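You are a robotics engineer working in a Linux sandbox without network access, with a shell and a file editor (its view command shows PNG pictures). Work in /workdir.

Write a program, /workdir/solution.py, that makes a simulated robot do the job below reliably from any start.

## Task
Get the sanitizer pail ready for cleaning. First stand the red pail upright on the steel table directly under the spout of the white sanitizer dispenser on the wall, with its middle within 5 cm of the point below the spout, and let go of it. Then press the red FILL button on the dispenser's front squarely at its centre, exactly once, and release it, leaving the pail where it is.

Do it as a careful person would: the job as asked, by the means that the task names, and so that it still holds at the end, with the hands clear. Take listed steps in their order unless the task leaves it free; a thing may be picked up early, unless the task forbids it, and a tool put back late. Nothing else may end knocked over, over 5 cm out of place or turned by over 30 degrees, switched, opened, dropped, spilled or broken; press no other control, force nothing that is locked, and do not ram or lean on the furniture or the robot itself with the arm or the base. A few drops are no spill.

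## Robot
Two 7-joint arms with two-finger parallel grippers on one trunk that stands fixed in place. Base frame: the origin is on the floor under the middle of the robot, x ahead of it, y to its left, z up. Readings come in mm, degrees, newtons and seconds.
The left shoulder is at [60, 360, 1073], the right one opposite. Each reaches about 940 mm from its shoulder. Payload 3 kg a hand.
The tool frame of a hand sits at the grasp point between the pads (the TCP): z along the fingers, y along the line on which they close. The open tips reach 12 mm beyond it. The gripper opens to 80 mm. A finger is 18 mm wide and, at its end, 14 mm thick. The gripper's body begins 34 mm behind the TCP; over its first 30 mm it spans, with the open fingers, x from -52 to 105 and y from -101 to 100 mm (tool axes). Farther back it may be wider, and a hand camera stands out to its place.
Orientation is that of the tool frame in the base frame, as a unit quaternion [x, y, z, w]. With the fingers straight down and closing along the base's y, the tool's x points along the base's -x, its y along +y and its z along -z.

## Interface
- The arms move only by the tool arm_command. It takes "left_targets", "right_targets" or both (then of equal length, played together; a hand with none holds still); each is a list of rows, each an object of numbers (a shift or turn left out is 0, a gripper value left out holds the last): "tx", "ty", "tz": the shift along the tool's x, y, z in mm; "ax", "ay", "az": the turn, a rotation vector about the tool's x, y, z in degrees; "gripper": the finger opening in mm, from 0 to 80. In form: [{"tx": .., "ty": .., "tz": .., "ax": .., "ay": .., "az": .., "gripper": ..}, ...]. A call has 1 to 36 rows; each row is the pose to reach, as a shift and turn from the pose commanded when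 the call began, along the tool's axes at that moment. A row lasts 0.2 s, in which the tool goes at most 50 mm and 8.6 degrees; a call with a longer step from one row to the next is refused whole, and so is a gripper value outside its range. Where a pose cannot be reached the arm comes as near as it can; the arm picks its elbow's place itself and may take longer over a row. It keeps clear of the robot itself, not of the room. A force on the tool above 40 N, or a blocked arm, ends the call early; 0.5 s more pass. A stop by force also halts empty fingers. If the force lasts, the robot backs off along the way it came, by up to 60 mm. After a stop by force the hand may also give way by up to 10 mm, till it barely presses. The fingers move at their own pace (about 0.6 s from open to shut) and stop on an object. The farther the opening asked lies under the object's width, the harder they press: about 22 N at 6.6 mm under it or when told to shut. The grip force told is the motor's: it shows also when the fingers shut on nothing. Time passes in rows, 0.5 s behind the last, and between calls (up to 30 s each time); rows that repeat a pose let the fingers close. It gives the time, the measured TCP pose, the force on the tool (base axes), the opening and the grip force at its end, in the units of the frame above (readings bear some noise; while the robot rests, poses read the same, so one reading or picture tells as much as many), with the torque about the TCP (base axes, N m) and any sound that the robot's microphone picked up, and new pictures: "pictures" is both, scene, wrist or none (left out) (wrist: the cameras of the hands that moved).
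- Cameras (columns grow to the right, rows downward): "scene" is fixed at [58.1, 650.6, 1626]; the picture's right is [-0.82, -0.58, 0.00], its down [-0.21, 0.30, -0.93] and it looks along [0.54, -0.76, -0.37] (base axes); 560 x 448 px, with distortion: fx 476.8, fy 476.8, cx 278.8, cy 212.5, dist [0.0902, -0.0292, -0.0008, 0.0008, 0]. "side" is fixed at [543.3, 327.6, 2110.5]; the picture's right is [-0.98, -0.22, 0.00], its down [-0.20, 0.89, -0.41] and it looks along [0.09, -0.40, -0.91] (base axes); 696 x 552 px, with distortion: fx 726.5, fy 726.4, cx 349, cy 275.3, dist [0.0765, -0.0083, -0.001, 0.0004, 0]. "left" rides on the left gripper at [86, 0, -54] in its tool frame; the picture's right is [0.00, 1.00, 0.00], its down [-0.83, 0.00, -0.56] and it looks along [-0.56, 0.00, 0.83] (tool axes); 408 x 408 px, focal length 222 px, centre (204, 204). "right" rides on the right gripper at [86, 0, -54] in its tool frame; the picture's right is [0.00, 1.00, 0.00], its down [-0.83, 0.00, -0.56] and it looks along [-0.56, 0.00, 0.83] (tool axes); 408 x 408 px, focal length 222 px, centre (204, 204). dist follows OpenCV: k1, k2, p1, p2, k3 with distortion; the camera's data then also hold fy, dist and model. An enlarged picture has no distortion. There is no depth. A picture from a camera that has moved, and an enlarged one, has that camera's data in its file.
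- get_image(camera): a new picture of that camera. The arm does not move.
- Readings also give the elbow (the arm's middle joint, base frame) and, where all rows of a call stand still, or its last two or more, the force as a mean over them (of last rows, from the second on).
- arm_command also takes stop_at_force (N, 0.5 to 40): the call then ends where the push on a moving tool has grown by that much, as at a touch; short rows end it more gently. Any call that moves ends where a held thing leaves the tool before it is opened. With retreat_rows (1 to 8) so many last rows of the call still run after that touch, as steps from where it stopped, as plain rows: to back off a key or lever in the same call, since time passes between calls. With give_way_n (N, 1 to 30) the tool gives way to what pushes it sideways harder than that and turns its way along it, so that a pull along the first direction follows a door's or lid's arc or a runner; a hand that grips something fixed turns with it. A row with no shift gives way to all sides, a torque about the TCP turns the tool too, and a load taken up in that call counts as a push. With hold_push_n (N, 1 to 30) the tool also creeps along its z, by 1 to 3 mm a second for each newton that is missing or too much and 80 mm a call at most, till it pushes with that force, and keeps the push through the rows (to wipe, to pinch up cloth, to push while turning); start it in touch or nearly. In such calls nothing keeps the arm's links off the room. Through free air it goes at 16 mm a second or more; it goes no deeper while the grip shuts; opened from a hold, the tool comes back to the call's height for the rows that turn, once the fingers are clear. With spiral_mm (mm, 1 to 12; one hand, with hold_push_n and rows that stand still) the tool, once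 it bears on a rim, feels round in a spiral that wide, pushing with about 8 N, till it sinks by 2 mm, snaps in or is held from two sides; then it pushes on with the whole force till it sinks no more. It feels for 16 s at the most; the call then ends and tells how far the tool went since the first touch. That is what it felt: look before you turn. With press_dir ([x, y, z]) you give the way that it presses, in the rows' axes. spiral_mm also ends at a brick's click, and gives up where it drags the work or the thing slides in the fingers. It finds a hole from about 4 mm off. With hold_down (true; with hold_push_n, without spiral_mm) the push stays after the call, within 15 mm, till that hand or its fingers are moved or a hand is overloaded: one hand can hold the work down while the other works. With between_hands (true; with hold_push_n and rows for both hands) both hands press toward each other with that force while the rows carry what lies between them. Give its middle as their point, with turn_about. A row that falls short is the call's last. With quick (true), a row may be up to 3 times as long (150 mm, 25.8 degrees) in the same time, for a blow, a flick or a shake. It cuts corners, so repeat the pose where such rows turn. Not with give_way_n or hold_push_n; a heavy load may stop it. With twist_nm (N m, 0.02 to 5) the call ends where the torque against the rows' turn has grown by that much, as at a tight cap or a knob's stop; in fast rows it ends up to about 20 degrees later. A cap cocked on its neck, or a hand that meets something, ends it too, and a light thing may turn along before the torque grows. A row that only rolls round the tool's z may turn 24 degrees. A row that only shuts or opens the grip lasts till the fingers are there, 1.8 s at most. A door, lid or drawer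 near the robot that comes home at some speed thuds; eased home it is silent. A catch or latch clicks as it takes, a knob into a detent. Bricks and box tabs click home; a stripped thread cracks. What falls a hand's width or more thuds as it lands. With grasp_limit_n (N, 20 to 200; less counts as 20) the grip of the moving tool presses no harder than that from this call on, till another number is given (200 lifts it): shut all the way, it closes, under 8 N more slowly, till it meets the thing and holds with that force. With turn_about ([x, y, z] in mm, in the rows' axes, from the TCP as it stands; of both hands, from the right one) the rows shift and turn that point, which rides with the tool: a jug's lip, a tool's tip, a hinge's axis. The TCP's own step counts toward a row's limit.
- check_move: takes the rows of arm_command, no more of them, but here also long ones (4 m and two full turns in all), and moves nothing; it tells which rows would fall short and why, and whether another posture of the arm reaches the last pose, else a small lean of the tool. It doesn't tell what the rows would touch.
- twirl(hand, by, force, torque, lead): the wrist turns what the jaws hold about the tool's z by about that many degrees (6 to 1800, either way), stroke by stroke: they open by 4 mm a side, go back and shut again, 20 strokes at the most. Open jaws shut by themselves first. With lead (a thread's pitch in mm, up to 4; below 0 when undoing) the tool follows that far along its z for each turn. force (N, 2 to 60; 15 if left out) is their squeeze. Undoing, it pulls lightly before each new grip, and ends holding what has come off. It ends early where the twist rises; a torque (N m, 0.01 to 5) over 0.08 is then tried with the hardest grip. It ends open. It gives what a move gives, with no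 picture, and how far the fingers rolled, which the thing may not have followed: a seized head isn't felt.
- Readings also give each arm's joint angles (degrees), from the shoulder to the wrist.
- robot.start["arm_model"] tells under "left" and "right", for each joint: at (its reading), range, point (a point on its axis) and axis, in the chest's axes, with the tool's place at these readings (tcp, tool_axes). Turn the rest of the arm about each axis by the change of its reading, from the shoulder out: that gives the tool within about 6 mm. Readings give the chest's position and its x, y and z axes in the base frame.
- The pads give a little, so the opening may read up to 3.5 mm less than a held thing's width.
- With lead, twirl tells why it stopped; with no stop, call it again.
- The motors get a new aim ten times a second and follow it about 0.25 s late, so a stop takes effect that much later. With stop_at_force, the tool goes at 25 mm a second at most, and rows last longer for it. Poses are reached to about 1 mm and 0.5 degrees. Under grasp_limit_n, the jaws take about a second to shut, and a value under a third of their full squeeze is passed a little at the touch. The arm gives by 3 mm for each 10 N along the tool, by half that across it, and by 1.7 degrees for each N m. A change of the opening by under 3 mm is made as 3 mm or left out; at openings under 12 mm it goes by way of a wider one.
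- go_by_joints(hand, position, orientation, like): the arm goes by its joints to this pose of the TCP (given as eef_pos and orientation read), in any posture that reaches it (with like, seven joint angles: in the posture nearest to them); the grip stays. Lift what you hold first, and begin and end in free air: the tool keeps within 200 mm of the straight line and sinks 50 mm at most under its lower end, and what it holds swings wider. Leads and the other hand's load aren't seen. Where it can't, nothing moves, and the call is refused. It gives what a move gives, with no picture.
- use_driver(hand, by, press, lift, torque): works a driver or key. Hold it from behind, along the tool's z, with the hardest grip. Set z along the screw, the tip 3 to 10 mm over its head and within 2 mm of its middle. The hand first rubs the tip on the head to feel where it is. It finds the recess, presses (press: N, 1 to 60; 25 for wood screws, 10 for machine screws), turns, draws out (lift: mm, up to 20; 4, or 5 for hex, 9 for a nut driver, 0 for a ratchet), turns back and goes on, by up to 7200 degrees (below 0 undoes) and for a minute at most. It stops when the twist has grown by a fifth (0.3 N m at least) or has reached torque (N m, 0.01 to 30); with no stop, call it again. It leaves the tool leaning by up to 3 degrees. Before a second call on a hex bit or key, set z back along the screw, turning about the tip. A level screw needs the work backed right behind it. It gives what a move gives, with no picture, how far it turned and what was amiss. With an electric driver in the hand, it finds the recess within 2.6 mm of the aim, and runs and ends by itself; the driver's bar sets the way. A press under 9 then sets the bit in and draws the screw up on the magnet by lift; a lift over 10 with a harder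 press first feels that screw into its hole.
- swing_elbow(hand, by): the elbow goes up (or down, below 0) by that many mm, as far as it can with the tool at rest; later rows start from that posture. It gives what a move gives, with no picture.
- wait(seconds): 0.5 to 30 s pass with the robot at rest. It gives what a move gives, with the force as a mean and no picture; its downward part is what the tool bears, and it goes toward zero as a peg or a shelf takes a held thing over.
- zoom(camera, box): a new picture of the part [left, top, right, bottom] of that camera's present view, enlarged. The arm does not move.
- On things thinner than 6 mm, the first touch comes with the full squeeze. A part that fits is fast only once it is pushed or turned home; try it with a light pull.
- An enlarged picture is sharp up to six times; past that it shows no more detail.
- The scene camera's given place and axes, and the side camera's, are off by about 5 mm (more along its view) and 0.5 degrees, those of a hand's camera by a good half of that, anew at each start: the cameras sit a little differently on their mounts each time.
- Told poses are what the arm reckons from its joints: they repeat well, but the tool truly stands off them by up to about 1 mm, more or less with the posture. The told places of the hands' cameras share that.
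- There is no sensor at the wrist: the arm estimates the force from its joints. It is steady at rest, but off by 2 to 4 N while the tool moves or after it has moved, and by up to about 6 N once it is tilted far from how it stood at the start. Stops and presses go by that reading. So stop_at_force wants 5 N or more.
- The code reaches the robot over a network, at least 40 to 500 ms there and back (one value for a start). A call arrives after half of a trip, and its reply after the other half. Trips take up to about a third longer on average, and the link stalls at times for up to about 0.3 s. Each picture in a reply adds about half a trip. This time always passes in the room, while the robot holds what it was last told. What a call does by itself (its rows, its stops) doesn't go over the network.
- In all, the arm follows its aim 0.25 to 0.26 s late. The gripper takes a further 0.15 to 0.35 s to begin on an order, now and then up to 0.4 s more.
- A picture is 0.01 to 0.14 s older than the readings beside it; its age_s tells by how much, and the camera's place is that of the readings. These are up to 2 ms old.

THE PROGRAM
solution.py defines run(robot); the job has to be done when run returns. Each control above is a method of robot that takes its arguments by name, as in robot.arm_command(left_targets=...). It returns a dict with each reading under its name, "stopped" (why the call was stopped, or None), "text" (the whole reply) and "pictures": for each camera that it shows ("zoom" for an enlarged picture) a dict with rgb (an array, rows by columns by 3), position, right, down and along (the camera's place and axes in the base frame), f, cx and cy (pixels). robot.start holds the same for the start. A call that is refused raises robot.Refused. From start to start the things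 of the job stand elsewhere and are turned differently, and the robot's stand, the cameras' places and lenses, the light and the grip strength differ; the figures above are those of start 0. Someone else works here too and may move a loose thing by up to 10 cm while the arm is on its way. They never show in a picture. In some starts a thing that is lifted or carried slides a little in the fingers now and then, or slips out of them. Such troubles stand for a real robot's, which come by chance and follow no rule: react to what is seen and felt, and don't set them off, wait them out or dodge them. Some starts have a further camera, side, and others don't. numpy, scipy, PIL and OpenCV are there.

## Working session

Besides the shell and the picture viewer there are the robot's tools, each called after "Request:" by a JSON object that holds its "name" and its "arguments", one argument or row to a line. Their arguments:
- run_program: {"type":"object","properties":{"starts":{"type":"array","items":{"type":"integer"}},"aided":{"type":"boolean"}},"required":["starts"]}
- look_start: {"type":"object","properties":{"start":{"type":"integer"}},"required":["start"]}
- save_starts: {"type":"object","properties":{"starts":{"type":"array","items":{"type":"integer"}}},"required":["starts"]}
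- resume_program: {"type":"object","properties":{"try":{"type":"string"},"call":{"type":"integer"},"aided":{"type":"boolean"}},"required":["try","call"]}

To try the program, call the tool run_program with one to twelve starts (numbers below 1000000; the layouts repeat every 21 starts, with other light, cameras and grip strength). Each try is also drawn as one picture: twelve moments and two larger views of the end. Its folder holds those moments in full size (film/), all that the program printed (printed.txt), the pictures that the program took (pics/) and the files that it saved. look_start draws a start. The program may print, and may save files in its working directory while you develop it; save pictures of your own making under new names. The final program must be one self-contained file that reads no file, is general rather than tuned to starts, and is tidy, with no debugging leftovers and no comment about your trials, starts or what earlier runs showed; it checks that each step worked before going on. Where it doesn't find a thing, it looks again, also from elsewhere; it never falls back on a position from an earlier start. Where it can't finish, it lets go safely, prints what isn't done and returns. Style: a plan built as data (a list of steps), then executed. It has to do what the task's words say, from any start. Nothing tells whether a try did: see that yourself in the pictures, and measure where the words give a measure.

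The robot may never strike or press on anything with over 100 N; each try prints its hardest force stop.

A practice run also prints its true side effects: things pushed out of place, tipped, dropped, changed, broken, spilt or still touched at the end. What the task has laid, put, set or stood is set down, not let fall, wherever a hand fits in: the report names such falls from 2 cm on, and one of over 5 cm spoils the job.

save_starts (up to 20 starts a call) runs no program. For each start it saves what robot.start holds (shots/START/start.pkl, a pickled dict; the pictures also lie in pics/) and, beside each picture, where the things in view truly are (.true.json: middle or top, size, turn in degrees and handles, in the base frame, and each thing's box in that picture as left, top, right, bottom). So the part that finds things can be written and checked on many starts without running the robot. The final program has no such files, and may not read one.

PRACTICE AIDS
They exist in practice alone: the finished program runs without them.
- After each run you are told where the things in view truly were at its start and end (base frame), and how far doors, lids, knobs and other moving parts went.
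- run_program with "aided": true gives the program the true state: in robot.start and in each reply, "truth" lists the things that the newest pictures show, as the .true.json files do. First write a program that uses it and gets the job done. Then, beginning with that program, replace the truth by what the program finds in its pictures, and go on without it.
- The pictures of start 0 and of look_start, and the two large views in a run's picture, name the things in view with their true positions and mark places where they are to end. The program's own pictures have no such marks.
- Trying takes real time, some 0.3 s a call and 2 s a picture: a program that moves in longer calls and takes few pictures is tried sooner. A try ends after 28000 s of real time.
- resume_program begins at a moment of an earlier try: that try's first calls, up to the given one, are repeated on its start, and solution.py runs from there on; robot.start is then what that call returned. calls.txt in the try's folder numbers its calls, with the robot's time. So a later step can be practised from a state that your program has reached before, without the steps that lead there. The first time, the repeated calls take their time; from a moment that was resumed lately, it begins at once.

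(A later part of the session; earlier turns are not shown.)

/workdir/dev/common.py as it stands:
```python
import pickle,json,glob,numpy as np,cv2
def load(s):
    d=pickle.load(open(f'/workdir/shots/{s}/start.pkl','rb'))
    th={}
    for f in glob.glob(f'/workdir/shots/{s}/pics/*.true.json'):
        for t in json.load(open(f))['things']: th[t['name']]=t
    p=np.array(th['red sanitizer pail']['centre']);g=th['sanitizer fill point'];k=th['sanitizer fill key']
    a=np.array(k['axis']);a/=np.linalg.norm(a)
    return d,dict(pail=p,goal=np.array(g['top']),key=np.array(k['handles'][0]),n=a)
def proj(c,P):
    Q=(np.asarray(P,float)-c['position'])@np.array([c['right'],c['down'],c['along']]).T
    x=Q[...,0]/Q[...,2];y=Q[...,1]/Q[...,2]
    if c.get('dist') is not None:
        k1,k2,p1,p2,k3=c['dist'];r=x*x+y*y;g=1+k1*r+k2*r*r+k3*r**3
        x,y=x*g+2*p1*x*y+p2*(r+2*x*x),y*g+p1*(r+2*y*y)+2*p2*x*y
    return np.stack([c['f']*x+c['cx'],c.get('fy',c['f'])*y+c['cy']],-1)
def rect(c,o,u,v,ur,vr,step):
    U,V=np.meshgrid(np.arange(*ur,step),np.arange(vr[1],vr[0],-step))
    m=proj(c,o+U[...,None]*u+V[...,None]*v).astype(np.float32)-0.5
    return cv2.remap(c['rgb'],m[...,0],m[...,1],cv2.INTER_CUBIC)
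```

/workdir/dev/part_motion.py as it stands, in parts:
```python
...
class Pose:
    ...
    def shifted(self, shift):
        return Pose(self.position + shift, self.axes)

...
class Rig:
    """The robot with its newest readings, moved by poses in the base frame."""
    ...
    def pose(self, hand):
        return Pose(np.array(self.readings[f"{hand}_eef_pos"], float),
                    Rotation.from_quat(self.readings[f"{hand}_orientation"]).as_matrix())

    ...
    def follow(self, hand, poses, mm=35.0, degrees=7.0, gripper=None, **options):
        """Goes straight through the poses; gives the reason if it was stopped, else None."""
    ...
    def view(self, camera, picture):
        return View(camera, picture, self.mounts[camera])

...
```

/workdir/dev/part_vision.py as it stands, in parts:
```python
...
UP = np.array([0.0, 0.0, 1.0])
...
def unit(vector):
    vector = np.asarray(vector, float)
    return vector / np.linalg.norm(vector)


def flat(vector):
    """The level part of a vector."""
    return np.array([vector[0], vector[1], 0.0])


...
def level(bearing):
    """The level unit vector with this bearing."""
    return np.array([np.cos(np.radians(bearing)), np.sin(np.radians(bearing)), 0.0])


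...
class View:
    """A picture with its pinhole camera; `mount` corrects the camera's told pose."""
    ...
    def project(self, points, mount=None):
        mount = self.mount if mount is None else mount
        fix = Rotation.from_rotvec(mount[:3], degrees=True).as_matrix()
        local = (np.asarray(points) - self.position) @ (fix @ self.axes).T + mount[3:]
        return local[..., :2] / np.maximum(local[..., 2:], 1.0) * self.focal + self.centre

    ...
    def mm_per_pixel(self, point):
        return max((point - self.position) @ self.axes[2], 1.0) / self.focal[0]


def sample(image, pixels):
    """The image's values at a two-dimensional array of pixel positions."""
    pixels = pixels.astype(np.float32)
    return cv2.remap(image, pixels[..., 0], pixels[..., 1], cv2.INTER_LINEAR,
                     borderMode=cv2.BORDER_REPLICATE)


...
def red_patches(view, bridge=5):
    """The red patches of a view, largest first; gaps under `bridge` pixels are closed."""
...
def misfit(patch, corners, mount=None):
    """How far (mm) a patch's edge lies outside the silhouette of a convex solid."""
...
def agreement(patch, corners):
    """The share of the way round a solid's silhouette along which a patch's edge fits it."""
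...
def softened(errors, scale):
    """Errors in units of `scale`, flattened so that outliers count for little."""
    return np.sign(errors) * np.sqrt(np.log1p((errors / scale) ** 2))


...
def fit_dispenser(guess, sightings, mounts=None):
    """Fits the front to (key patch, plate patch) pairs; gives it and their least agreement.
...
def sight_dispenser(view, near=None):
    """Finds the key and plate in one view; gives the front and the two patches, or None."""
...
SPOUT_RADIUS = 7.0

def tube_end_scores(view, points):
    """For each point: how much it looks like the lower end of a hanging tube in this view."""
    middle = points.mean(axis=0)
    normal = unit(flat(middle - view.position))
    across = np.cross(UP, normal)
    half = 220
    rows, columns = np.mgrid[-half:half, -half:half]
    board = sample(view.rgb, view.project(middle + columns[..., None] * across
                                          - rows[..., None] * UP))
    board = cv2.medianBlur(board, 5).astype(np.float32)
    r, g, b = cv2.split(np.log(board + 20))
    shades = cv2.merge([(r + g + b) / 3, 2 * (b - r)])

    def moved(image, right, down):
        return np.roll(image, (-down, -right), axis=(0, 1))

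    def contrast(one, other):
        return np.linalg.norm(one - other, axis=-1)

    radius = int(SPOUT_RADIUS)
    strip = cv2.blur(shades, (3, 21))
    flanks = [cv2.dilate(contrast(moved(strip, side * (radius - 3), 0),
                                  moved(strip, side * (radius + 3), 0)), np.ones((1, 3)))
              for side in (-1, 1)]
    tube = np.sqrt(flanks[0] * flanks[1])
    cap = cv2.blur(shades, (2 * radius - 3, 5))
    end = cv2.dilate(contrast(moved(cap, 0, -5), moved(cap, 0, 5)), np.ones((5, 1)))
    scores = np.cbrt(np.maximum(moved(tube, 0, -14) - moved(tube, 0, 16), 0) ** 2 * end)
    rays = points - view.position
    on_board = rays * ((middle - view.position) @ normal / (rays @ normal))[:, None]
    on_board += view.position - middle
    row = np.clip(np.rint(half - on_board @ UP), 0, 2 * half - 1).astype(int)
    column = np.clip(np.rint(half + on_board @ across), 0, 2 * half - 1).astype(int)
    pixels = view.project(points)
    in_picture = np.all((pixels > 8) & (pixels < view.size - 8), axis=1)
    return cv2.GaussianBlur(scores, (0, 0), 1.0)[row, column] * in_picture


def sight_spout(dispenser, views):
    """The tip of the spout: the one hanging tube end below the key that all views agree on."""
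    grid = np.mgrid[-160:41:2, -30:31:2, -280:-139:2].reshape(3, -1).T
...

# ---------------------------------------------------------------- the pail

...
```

View /workdir/runs/004_start9/film.png

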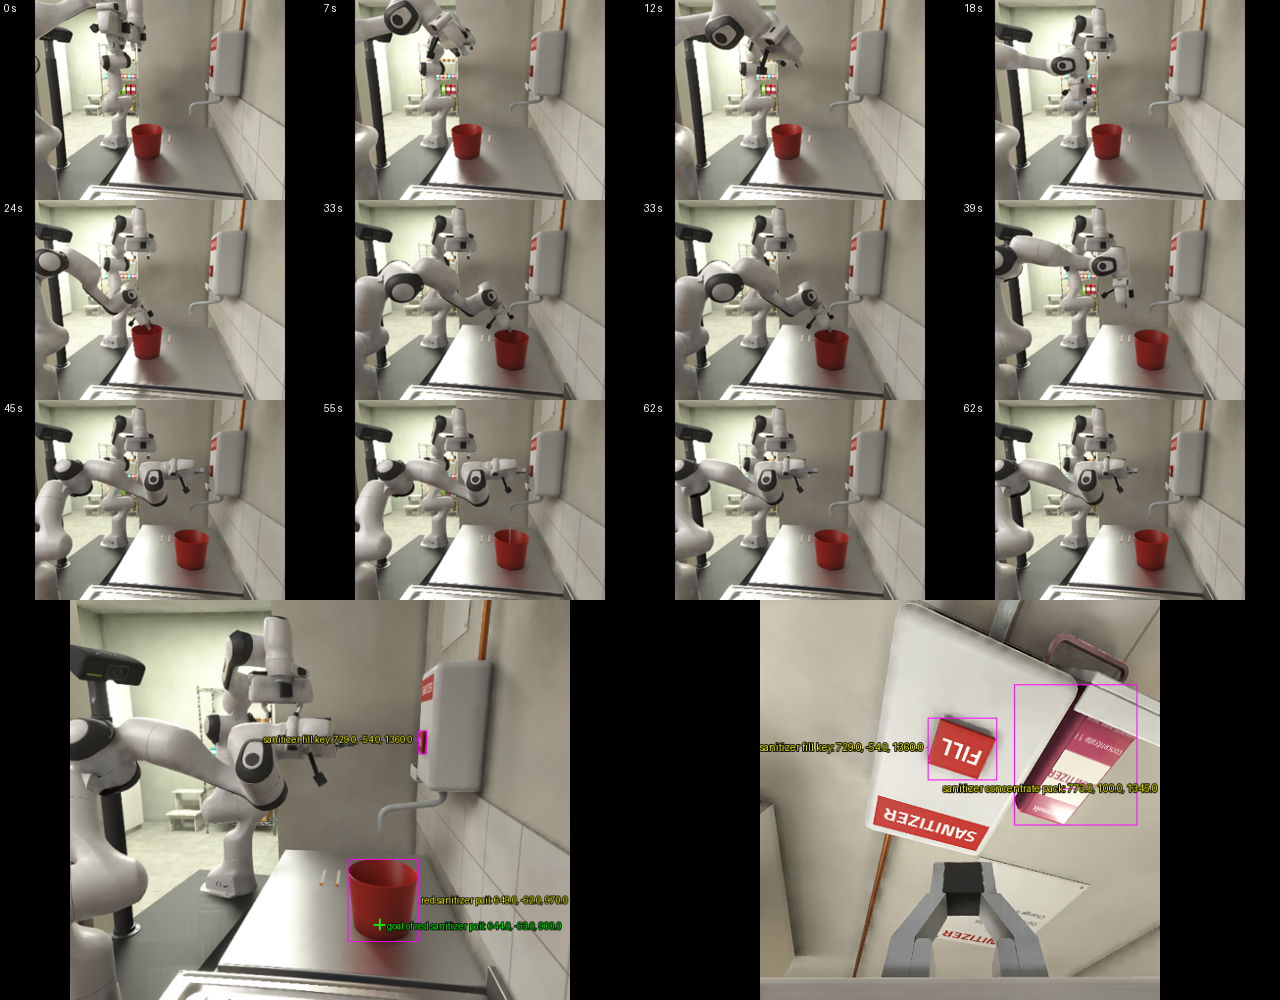

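View /workdir/runs/004_start3/film.png

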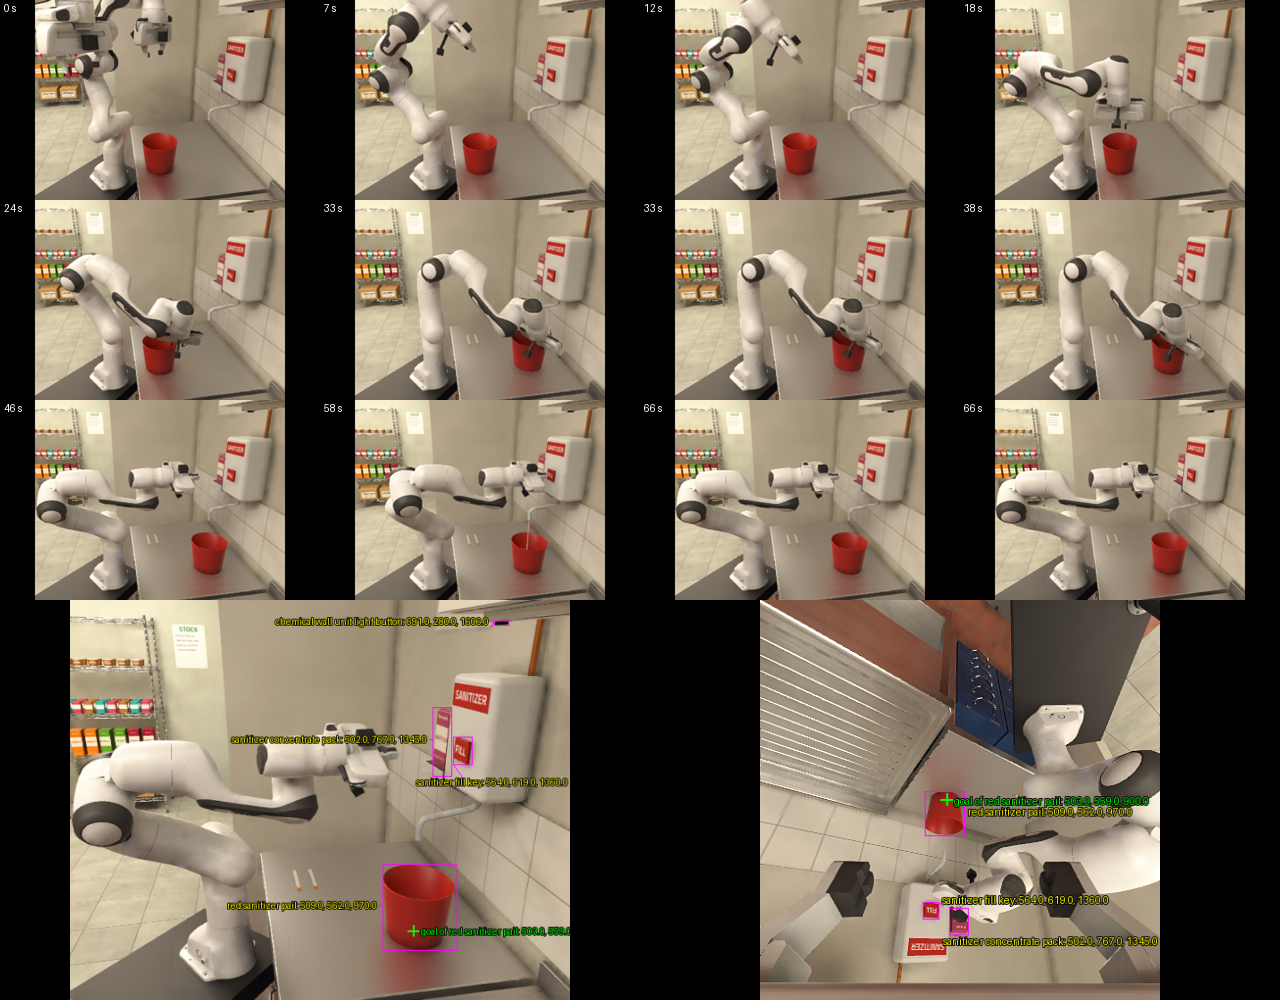

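```bash
cd /workdir/runs; for r in 004_start*; do echo $r; grep -E "RESULT s(pout|urvey)|rough" $r/printed.txt | cut -c1-170 | head -4; ls $r/pics | grep png | tr '\n' ' ' | cut -c1-330; echo; done; cat 004_start9/calls.txt | sed -n 24,36p
```

```text
004_start0
  # rough Dispenser(key=array([ 866.88259467,   17.94256507, 1360.17932773]), bearing=np.float64(1.6303622637010282), sizes=array([ 59.,  49.,   8., 149.,  49., 115.]))
  # RESULT spout 0.136 0.101 [ -80    0 -214]
  # RESULT survey [ 856.     8.9 1362.1] 1.8 [ 58.   48.8   7.1 148.3  48.7 114.4] 3 1.0 spout [ 776.06208899    6.43730972 1148.08273003]
000_left.png 000_right.png 000_scene.png 000_side.png 003_right.png 006_zoom.png 010_zoom.png 013_zoom.png 016_right.png 020_left.png 021_zoom.png 024_left.png 036_left.png 037_zoom.png 041_left.png 044_zoom.png 050_zoom.png 

004_start10
  # rough Dispenser(key=array([ 895.63130715,    3.38066185, 1357.22548293]), bearing=np.float64(1.3113986091063357), sizes=array([ 59.,  49.,   8., 149.,  49., 115.]))
  # RESULT spout 0.127 0.117 [ -82    0 -216]
  # RESULT survey [ 891.4    3.5 1359.2] 0.5 [ 58.7  49.2   6.4 149.1  49.  115.4] 3 1.0 spout None
  # RESULT spout 0.121 0.111 [ -84    0 -218]
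000_left.png 000_right.png 000_scene.png 000_side.png 003_left.png 007_zoom.png 010_zoom.png 014_zoom.png 017_zoom.png 021_zoom.png 027_left.png 031_zoom.png 034_zoom.png 038_zoom.png 041_zoom.png 045_zoom.png 051_left.png 055_zoom.png 058_zoom.png 061_zoom.png 065_zoom.png 068_zoom.png 

004_start3
  # rough Dispenser(key=array([ 564.05775735,  615.48828428, 1362.65550291]), bearing=np.float64(45.81992585880204), sizes=array([ 59.,  49.,   8., 149.,  49., 115.]))
  # RESULT spout 0.145 0.103 [ -82    0 -214]
  # RESULT survey [ 563.1  615.4 1361.6] 44.8 [ 58.   48.9   6.5 148.6  48.6 115.3] 3 1.0 spout [ 504.95296336  557.6234119  1147.64971442]
000_left.png 000_right.png 000_scene.png 000_side.png 003_left.png 007_zoom.png 010_zoom.png 013_zoom.png 017_right.png 021_left.png 022_zoom.png 025_left.png 037_left.png 038_zoom.png 042_left.png 045_zoom.png 051_zoom.png 

004_start9
  # rough Dispenser(key=array([ 727.06912523,  -60.67386012, 1358.61511443]), bearing=np.float64(6.534200031581431), sizes=array([ 59.,  49.,   8., 149.,  49., 115.]))
  # RESULT spout 0.116 0.091 [ -84    0 -218]
  # RESULT survey [ 727.1  -53.7 1360.9] 5.9 [ 58.2  48.7   5.5 148.1  48.8 114.9] 3 1.0 spout None
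  # RESULT spout 0.127 0.095 [ -82    0 -218]
000_left.png 000_right.png 000_scene.png 000_side.png 003_left.png 006_zoom.png 010_zoom.png 013_zoom.png 017_zoom.png 020_left.png 024_right.png 025_zoom.png 028_right.png 040_right.png 041_zoom.png 044_right.png 048_zoom.png 054_zoom.png 

24 20.6 s arm_command
25 20.7 s get_image
26 24.2 s arm_command
27 26.2 s arm_command
28 27.8 s arm_command
29 32.6 s arm_command
30 34.0 s arm_command
31 35.8 s arm_command
32 37.4 s arm_command
33 39.2 s arm_command
34 39.4 s get_image
35 39.5 s zoom
36 39.7 s check_move
```

```bash
cd /workdir; cat dev/part_vision.py dev/part_motion.py > solution.py; cat >> solution.py <<'E'
def DEBUG(*a): pass
def run(robot):
    robot.start.setdefault("pictures",{})
    rig=Rig(robot); h='right'
    def say(n):
        r=robot.get_image(camera=h); t=r['truth']; t=t['things'] if isinstance(t,dict) else t
        p=[x for x in t if 'pail' in x['name']][0]
        print(n,rig.readings[h+'_eef_pos'],rig.readings[h+'_width'],rig.readings[h+'_gripper_force'],rig.readings[h+'_ft_force'],p['centre'],p['tilt'],p['yaw'],p['foot_top_z'])
    say('closed'); p=rig.pose(h)
    rig.follow(h,[p.shifted(18*UP)],mm=5); say('lift')
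    for i in range(1,5):
        print(rig.follow(h,[p.shifted(18*UP+i/4*np.array([234,-39,0]))],mm=15)); say('carry')
E
```

```text
(no output)
```

Request:
{"name": "resume_program", "arguments": {
  "try": "runs/004_start9",
  "call": 27,
  "aided": true
}}

```text
start 9: the program ran to its end; ended at 35 s after 11 calls; force stops 0; side effects: red pail is still touched; picture: runs/005_start9/film.png
truly, at the start (base frame, mm): red sanitizer pail middle [409.0, -23.0, 970.0], turned 17.0 degrees; sanitizer fill point top [644.0, -63.0, 900.0], turned 96.0 degrees; sanitizer fill key middle [729.0, -54.0, 1360.0], slid to -0.0 (shut 0.0, open 4.0)
truly, at the end (base frame, mm): red sanitizer pail middle [648.0, -60.0, 977.0], turned 21.0 degrees; sanitizer fill point top [644.0, -63.0, 900.0], turned 96.0 degrees; sanitizer fill key middle [729.0, -54.0, 1360.0], slid to -0.0 (shut 0.0, open 4.0); sanitizer test strip middle [497.0, 183.0, 901.0], turned -84.0 degrees; sanitizer test strip middle [447.0, 178.0, 901.0], turned -84.0 degrees; sanitizer concentrate pack middle [773.0, 100.0, 1345.0], turned -84.0 degrees
truly, parts that move: sanitizer fill key slides from 0 (shut) to 4 (open) mm: -0 at the start, -0 to -0 on the way, -0 at the end
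closed [402.1, 57.9, 1028.0] 2.9 37.8 [0.1, 1.6, 0.9] [414.0, -21.0, 970.0] 0 21.0 [900.0, 1040.0]
lift [402.1, 57.6, 1045.0] 2.6 38.1 [-0.5, 0.4, -1.1] [414.0, -21.0, 975.0] 1 21.0 [904.0, 1046.0]
None
carry [460.9, 48.2, 1046.1] 2.6 37.8 [-0.6, 1.4, -1.0] [473.0, -31.0, 976.0] 1 21.0 [905.0, 1047.0]
None
carry [518.4, 38.6, 1046.3] 2.6 37.6 [1.4, 0.9, -1.3] [531.0, -41.0, 976.0] 1 21.0 [905.0, 1048.0]
None
carry [578.3, 28.1, 1045.4] 2.6 37.9 [0.5, 1.4, -3.3] [591.0, -51.0, 975.0] 1 21.0 [904.0, 1047.0]
None
carry [635.8, 19.1, 1046.6] 2.6 37.7 [0.2, 0.4, -1.7] [648.0, -60.0, 977.0] 1 21.0 [905.0, 1048.0]
```

```bash
cd /workdir/dev; cat > runs.py <<'E'
import json,glob,os,re,numpy as np,cv2
from common import load
def pics(run):
    out=[];lastcam={}
    for f in sorted(glob.glob(f'/workdir/runs/{run}/pics/*.png')):
        p=json.load(open(f[:-4]+'.json'));p['rgb']=cv2.imread(f)[...,::-1];n,c=os.path.basename(f)[:-4].split('_')
        out.append((int(n),c,p))
    return out
def truth(run): return load(int(run.split('start')[1])%21)[1]
E
cat > t3.py <<'E'
from runs import *
from part_vision import *
rows=[]
for run in ('004_start0','004_start3','004_start9','004_start10'):
    t=truth(run);tip=t['goal']+245*UP;row=[]
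    for n,c,p in [x for x in pics(run) if x[1]=='zoom'][:3]:
        v=View(c,p,np.zeros(6));nr=unit(flat(tip-v.position));ac=np.cross(UP,nr)
        r,cc=np.mgrid[-130:70,-100:100];P=tip+cc[...,None]*ac-r[...,None]*UP
        b=sample(v.rgb,v.project(P));s=tube_end_scores(v,P.reshape(-1,3)).reshape(r.shape)
        row+=[b[...,::-1],cv2.applyColorMap(np.clip(s*1000,0,255).astype(np.uint8),cv2.COLORMAP_JET)]
    rows.append(np.hstack(row))
cv2.imwrite('o.png',np.vstack(rows))
E
python3 t3.py
```

```text
(no output)
```

View /workdir/dev/o.png

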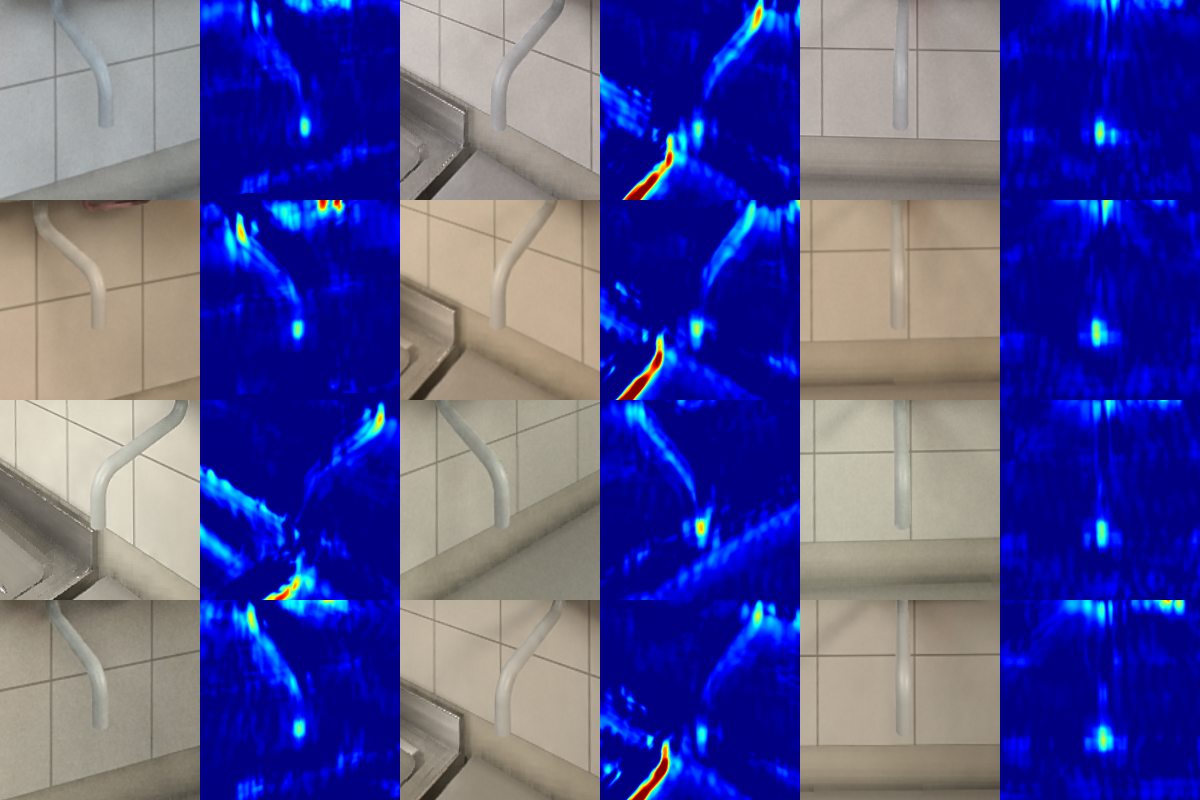

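```bash
cd /workdir/dev; python3 - <<'E'
s=open('part_vision.py').read()
a=s.index('def tube_end_scores');b=s.index('# ---------------------------------------------------------------- the pail')
s=s[:a]+'''def tube_end_scores(view, points):
    """For each point: how much (0 to 1) it looks like the open end of a hanging tube.

    The view is laid on an upright board with 1 mm pixels. A tube's end has two upright
    edges above it, a level edge across it and no upright edges below it.
    """
    middle = points.mean(axis=0)
    normal = unit(flat(middle - view.position))
    across = np.cross(normal, UP)
    half = 200
    rows, columns = np.mgrid[-half:half, -half:half]
    board = sample(view.rgb.astype(np.float32),
                   view.project(middle + columns[..., None] * across - rows[..., None] * UP))
    board = cv2.GaussianBlur(np.log(board + 20), (0, 0), 1.2)
    sideways = np.sum(cv2.blur(cv2.Sobel(board, -1, 1, 0), (1, 7)) ** 2, axis=-1)
    downward = np.sum(cv2.blur(cv2.Sobel(board, -1, 0, 1), (7, 1)) ** 2, axis=-1)
    grain = 6 * np.median(sideways) + 1e-3
    upright = cv2.blur(sideways / (sideways + 4 * downward + grain), (1, 27))
    crosswise = cv2.dilate(downward / (downward + sideways + grain), np.ones((3, 1)))
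    radius = int(SPOUT_RADIUS)
    tube = np.minimum(np.roll(upright, radius, axis=1), np.roll(upright, -radius, axis=1))
    scores = np.maximum(np.roll(tube, 16, axis=0) - 0.7 * np.roll(tube, -17, axis=0), 0)
    scores = cv2.GaussianBlur(scores * (0.4 + 0.6 * crosswise), (0, 0), 1.2)

    rays = points - view.position
    on_board = rays * ((middle - view.position) @ normal / (rays @ normal))[:, None]
    on_board += view.position - middle
    row = np.clip(np.rint(half - on_board @ UP), 0, 2 * half - 1).astype(int)
    column = np.clip(np.rint(half + on_board @ across), 0, 2 * half - 1).astype(int)
    pixels = view.project(points)
    return scores[row, column] * np.all((pixels > 8) & (pixels < view.size - 8), axis=1)


def sight_spout(dispenser, views):
    """The spout's tip: the one tube end below the key that the views agree on, or None."""
    grid = np.mgrid[-180:21:2, -30:31:2, -280:-139:2].reshape(3, -1).T
    points = dispenser.key + grid @ np.array([dispenser.inward, dispenser.leftward, UP])
    scores = np.mean([np.sqrt(tube_end_scores(view, points)) for view in views], axis=0) ** 2
    tip = points[scores.argmax()]
    rival = scores[np.linalg.norm((points - tip)[:, :2], axis=1) > 25].max()
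    DEBUG('RESULT spout', scores.max().round(3), rival.round(3), grid[scores.argmax()])
    return tip if scores.max() > max(0.2, 1.2 * rival) else None


'''+s[b:]
open('part_vision.py','w').write(s)
E
sed -i 's/s\*1000/s*255/' t3.py; cat >> t3.py <<'E'
import part_vision
part_vision.DEBUG=print
for run in ('004_start0','004_start3','004_start9','004_start10'):
    t=truth(run);M={c:np.zeros(6) for c in 'ab'}
    vs=[View('ab'[i>0],p,M['ab'[i>0]]) for i,(n,c,p) in enumerate([x for x in pics(run) if x[1]=='zoom'][:3])]
    S=[sight_dispenser(v) for v in vs];f,a=fit_dispenser(S[0][0],[s[1] for s in S],M)
    tip=sight_spout(f,vs);print(run,tip-t['goal'])
E
python3 t3.py
```

```text
RESULT spout 0.362 0.185 [ -84    0 -212]
004_start0 [ -5.9359413    0.31203913 250.08273778]
RESULT spout 0.366 0.14 [ -84   -2 -214]
004_start3 [  1.94378574  -4.20497812 247.64970428]
RESULT spout 0.356 0.15 [ -84    0 -214]
004_start9 [ -0.42586202   0.72490488 246.85005608]
RESULT spout 0.409 0.17 [ -82    2 -216]
004_start10 [ -0.58741171   3.72511203 243.22560592]
```

View /workdir/dev/o.png

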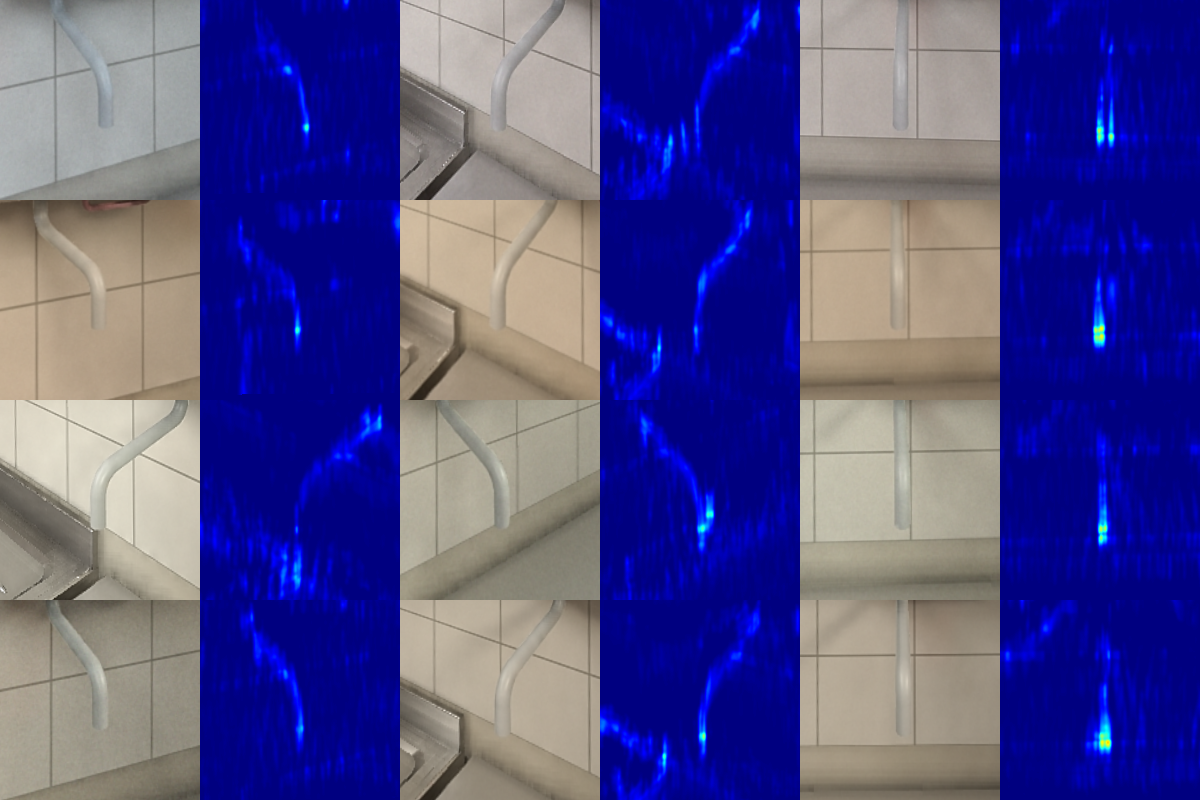

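```bash
cd /workdir/dev; python3 - <<'E'
s=open('part_vision.py').read()
a=s.index('# ---------------------------------------------------------------- the pail')
s=s[:a]+'''# ---------------------------------------------------------------- the pail

RIM_RADIUS, FOOT_RADIUS, PAIL_HEIGHT = 85.0, 70.0, 140.0
TAPER = np.degrees(np.arctan2(RIM_RADIUS - FOOT_RADIUS, PAIL_HEIGHT))
CIRCLE = np.array([level(bearing) for bearing in range(0, 360, 6)])
PAIL = np.vstack([RIM_RADIUS * CIRCLE, FOOT_RADIUS * CIRCLE - PAIL_HEIGHT * UP])
TO_MIDDLE = -PAIL_HEIGHT / 2 * UP      # a pail's place is the centre of its rim


def fit_pail(patch, guess):
    """The place of the upright pail whose silhouette fits a patch best."""
    for scale in (12.0, 1.5):
        guess = least_squares(lambda place: softened(misfit(patch, place + PAIL), scale),
                              guess, max_nfev=30, ftol=1e-4).x
    return guess


def sight_pail(view):
    """The place of the upright pail, if this view shows most of its outline; else None."""
    for patch in red_patches(view, bridge=3)[:3]:
        ray = view.ray(patch.middle)
        spread = np.sqrt(patch.area / np.pi) / view.focal[0] * (ray @ view.axes[2]) ** 1.5
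        distance = 1.1 * RIM_RADIUS / spread
        if ray[2] < -0.2 and distance < 1800:
            place = fit_pail(patch, view.position + distance * ray - TO_MIDDLE)
            if agreement(patch, place + PAIL) >= 0.55:
                return place
    return None
'''
open('part_vision.py','w').write(s)
E
cat > t4.py <<'E'
from runs import *
from part_vision import *
np.set_printoptions(precision=1,suppress=True)
ims=[]
def t(run,n,true):
    p=[x for x in pics(run) if x[0]==n][0][2];v=View('a',p,np.zeros(6));pa=red_patches(v,3)[0];true=np.array(true,float)
    f=[fit_pail(pa,true+d) for d in ([0,0,0],[4,-4,12],[-6,4,-10],[0,0,18])]
    print(run,n,*[x-true for x in f],np.percentile(np.abs(misfit(pa,f[0]+PAIL)),[50,80]),len(pa.edge))
    im=v.rgb.copy();cv2.polylines(im,[cv2.convexHull(v.project(f[0]+PAIL).astype(np.int32))],True,(0,255,0))
    for e in pa.edge: cv2.circle(im,tuple(e.round().astype(int)),2,(0,0,255),-1)
    ims.append(im[::-1,::-1,::-1])
print([(n,c) for n,c,p in pics('005_start9')],[(n,c) for n,c,p in pics('003_start0')])
t('003_start0',31,[562,-1,1040]);t('003_start0',38,[558,0,1059]);t('003_start0',27,[562,-1,1040])
N=[n for n,c,p in pics('005_start9') if c=='right'][-6:]
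for n,tr in zip(N,([414,-21,1040],[414,-21,1045],[473,-31,1046],[531,-41,1046],[591,-51,1045])): t('005_start9',n,tr)
cv2.imwrite('o.png',np.vstack([np.hstack(ims[:4]),np.hstack(ims[4:8])]))
E
python3 t4.py
```

```text
[(33, 'right'), (35, 'right'), (38, 'right'), (40, 'right'), (42, 'right'), (45, 'right')] [(0, 'left'), (0, 'right'), (0, 'scene'), (0, 'side'), (3, 'right'), (4, 'zoom'), (5, 'scene'), (6, 'zoom'), (9, 'left'), (10, 'zoom'), (14, 'left'), (15, 'zoom'), (18, 'right'), (19, 'zoom'), (23, 'left'), (24, 'zoom'), (27, 'left'), (31, 'left'), (32, 'right'), (33, 'zoom'), (38, 'left'), (39, 'right'), (40, 'zoom'), (44, 'left'), (45, 'right'), (46, 'zoom'), (47, 'scene'), (48, 'zoom'), (58, 'left'), (59, 'zoom'), (60, 'right'), (61, 'zoom'), (65, 'left'), (68, 'left'), (85, 'right'), (86, 'zoom'), (89, 'right'), (90, 'zoom'), (91, 'left')]
003_start0 31 [-4.8 -1.4  2.6] [-4.8 -1.4  2.6] [-169.2   -2.9  -68.9] [-5.1 -1.4  2.5] [0.1 0.3] 32
003_start0 38 [-0.8 -0.7  2.3] [-0.8 -0.7  2.3] [  0.1  18.5 274.8] [-0.8 -0.7  2.3] [0.3 0.5] 37
003_start0 27 [-0.8 -0.8  2.6] [-0.8 -0.8  2.6] [-0.8 -0.8  2.6] [-0.8 -0.8  2.6] [0.2 0.4] 39
005_start9 33 [ 1.3  1.5 -0.4] [ 1.3  1.5 -0.4] [ 1.3  1.5 -0.4] [ 1.3  1.5 -0.4] [0.2 0.4] 38
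005_start9 35 [-0.8  0.2 -0.9] [-0.8  0.2 -0.9] [-0.8  0.2 -0.9] [-0.8  0.2 -0.9] [0.4 0.8] 40
005_start9 38 [-1.4  0.7 -0.8] [-1.4  0.7 -0.8] [-1.4  0.7 -0.8] [-1.4  0.7 -0.8] [0.3 0.5] 42
005_start9 40 [-1.8  0.8 -0. ] [-90.7 -12.9   2.1] [-1.8  0.8 -0. ] [-1.8  0.8 -0. ] [0.3 0.5] 35
005_start9 42 [-71.1  -9.9   1.6] [-154.5  -13.7  -24.5] [-71.1  -9.9   1.6] [-71.1  -9.9   1.6] [0.1 0.3] 32
```

View /workdir/dev/o.png

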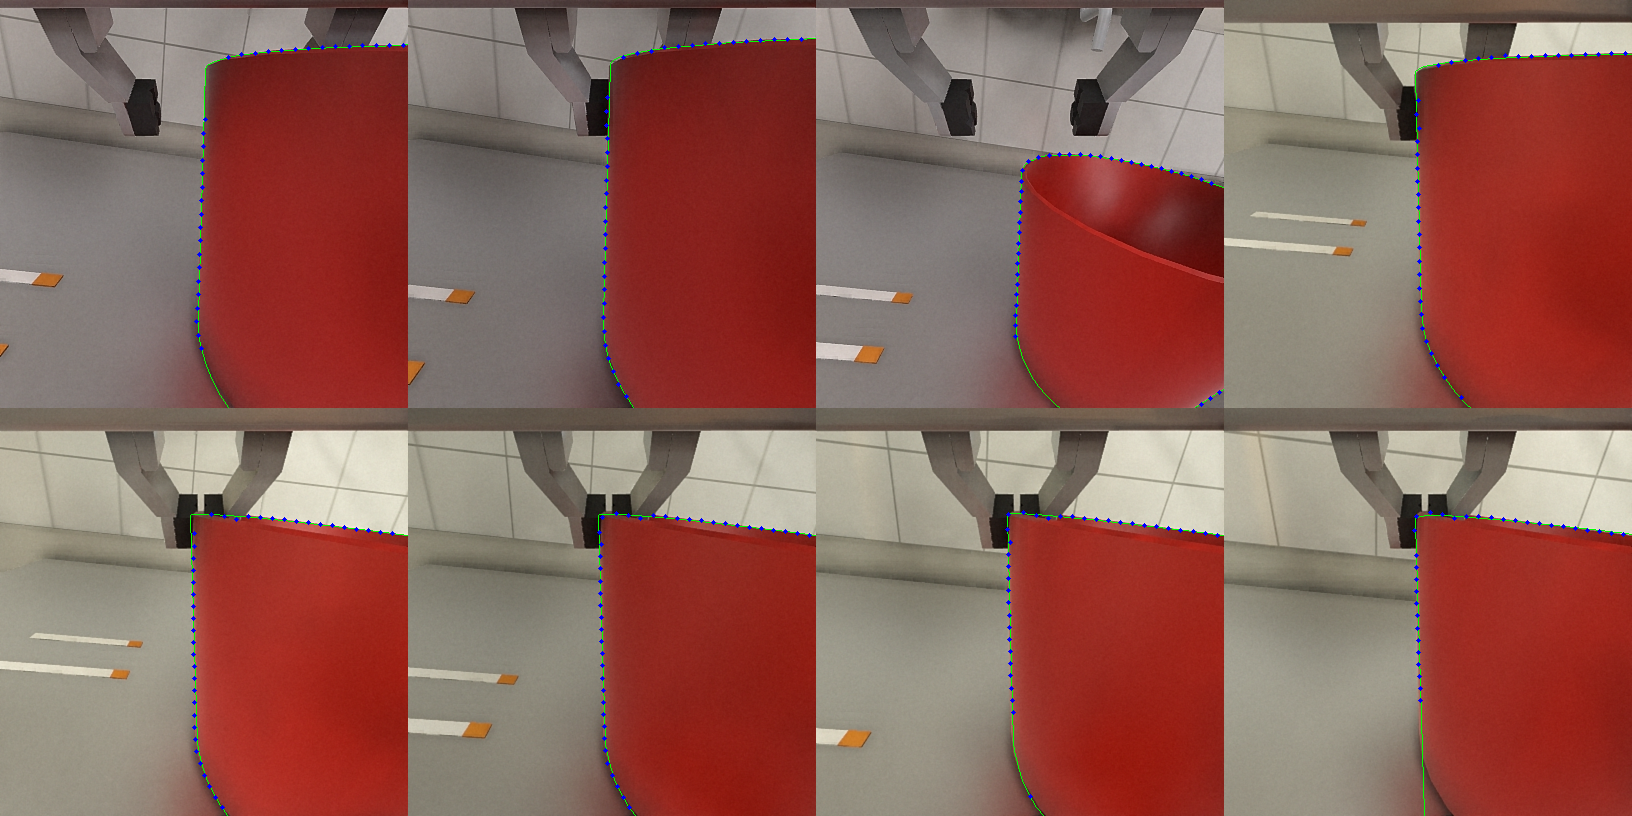

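```bash
cd /workdir; ls -la . dev runs; tail -15 solution.py; cat dev/build.sh
```

```text
.:
total 68
drwxr-xr-x  7 agent agent  4096 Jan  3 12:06 .
drwxr-xr-x 22 root  root   4096 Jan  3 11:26 ..
drwxr-xr-x  2 agent agent  4096 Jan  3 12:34 dev
drwxr-xr-x  2 agent agent  4096 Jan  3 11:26 pics
drwxr-xr-x  8 agent agent  4096 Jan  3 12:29 runs
drwxr-xr-x 42 agent agent  4096 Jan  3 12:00 shots
-rw-r--r--  1 agent agent 40692 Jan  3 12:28 solution.py
drwxr-xr-x  3 agent agent  4096 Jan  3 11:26 start0

dev:
total 14384
drwxr-xr-x 2 agent agent    4096 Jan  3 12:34 .
drwxr-xr-x 7 agent agent    4096 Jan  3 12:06 ..
-rwxr-xr-x 1 agent agent     415 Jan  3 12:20 build.sh
-rw-r--r-- 1 agent agent    1151 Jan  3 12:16 col.py
-rw-r--r-- 1 agent agent    1106 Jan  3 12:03 common.py
-rw-r--r-- 1 agent agent     864 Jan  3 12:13 feas.py
-rw-r--r-- 1 agent agent     528 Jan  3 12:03 geo.py
-rw-r--r-- 1 agent agent    1102 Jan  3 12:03 ik.py
-rw-r--r-- 1 agent agent     560 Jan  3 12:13 logm.py
-rw-r--r-- 1 agent agent 3554840 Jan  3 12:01 m1.png
-rw-r--r-- 1 agent agent 3431249 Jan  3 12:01 m2.png
-rw-r--r-- 1 agent agent 2870286 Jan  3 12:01 m3.png
-rw-r--r-- 1 agent agent 3066753 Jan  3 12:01 m4.png
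-rw-r--r-- 1 agent agent     561 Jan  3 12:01 mont.py
-rw-r--r-- 1 agent agent 1689001 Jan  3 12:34 o.png
-rw-r--r-- 1 agent agent   25338 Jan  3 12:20 part_motion.py
-rw-r--r-- 1 agent agent   13994 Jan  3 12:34 part_vision.py
-rw-r--r-- 1 agent agent     392 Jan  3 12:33 runs.py
-rw-r--r-- 1 agent agent    1068 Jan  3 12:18 t2.py
-rw-r--r-- 1 agent agent    1052 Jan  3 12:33 t3.py
-rw-r--r-- 1 agent agent    1077 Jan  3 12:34 t4.py
-rw-r--r-- 1 agent agent     549 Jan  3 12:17 t_vis.py
-rw-r--r-- 1 agent agent     699 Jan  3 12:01 tab.py

runs:
total 32
drwxr-xr-x 8 agent agent 4096 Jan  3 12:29 .
drwxr-xr-x 7 agent agent 4096 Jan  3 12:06 ..
drwxr-xr-x 4 agent agent 4096 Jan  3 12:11 003_start0
drwxr-xr-x 4 agent agent 4096 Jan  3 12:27 004_start0
drwxr-xr-x 4 agent agent 4096 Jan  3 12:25 004_start10
drwxr-xr-x 4 agent agent 4096 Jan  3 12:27 004_start3
drwxr-xr-x 4 agent agent 4096 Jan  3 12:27 004_start9
drwxr-xr-x 4 agent agent 4096 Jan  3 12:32 005_start9
            index = names.index(step.resume_at or step.name)
    print(f"Done: the pail stands {job.off_target(job.pail):.0f} mm from the point under "
          "the spout, and FILL was pressed once.")
def DEBUG(*a): pass
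def run(robot):
    robot.start.setdefault("pictures",{})
    rig=Rig(robot); h='right'
    def say(n):
        r=robot.get_image(camera=h); t=r['truth']; t=t['things'] if isinstance(t,dict) else t
        p=[x for x in t if 'pail' in x['name']][0]
        print(n,rig.readings[h+'_eef_pos'],rig.readings[h+'_width'],rig.readings[h+'_gripper_force'],rig.readings[h+'_ft_force'],p['centre'],p['tilt'],p['yaw'],p['foot_top_z'])
    say('closed'); p=rig.pose(h)
    rig.follow(h,[p.shifted(18*UP)],mm=5); say('lift')
    for i in range(1,5):
        print(rig.follow(h,[p.shifted(18*UP+i/4*np.array([234,-39,0]))],mm=15)); say('carry')
#!/bin/bash
cd /workdir/dev
sed -i "s/^    print('spout'/    DEBUG('RESULT spout'/" part_vision.py
if [ "$1" = final ]; then cat part_vision.py part_motion.py | grep -v '^ *DEBUG(' > ../solution.py
else (cat part_vision.py part_motion.py; printf '\n\ndef DEBUG(*a):\n    print("  #", *a)\n') > ../solution.py; fi
python3 -c "import sys; sys.dont_write_bytecode=True; sys.path.insert(0,'/workdir'); import solution"
```

```bash
cd /workdir/dev; python3 - <<'E'
s=open('part_vision.py').read()
a=s.index('def fit_pail(');b=s.index('def sight_pail(')
s=s[:a]+'''def fit_pail(patch, guess, doubt):
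    """The place, within about `doubt` of a guess, of the upright pail that fits a patch best."""
    size = patch.view.mm_per_pixel(guess + TO_MIDDLE)

    def cost(place, scale):
        errors = misfit(patch, place + PAIL) * size / patch.view.mm_per_pixel(place + TO_MIDDLE)
        return np.append(softened(errors, scale), (place - guess) / doubt)

    place = guess
    for scale in (12.0, 1.5):
        place = least_squares(cost, place, args=(scale,), max_nfev=30, ftol=1e-4).x
    return place


'''+s[b:]
s=s.replace("view.position + distance * ray - TO_MIDDLE)","view.position + distance * ray - TO_MIDDLE, 200.0)")
open('part_vision.py','w').write(s)
E
sed -i 's/fit_pail(pa,true+d)/fit_pail(pa,true+d,8.0)/; /^print(\[(n,c)/d' t4.py; python3 t4.py
```

```text
003_start0 31 [-3.5 -1.3  2.8] [-2.5 -1.3  2.9] [-5.6 -1.4  2.5] [-2.9 -1.3  2.9] [0.1 0.3] 32
003_start0 38 [-0.8 -0.7  2.3] [-0.6 -0.6  2.4] [-1.  -0.7  2.3] [-0.7 -0.6  2.4] [0.3 0.5] 37
003_start0 27 [-0.8 -0.8  2.6] [-0.8 -0.8  2.6] [-0.8 -0.8  2.5] [-0.8 -0.8  2.6] [0.2 0.4] 39
005_start9 33 [ 1.3  1.5 -0.4] [ 1.4  1.5 -0.4] [ 1.1  1.5 -0.4] [ 1.3  1.5 -0.4] [0.2 0.4] 38
005_start9 35 [-0.6  0.3 -0.9] [-0.5  0.3 -0.9] [-0.8  0.2 -0.9] [-0.7  0.3 -0.8] [0.4 0.8] 40
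005_start9 38 [-1.3  0.8 -0.8] [-1.2  0.8 -0.7] [-1.5  0.7 -0.8] [-1.3  0.8 -0.7] [0.2 0.5] 42
005_start9 40 [-1.5  0.8 -0. ] [-1.1  0.9 -0. ] [-2.1  0.7 -0. ] [-1.6  0.8  0.1] [0.3 0.5] 35
005_start9 42 [0.  1.  0.2] [3.1 1.4 0.2] [-5.   0.2  0.2] [-0.3  0.9  0.2] [0.2 0.5] 32
```

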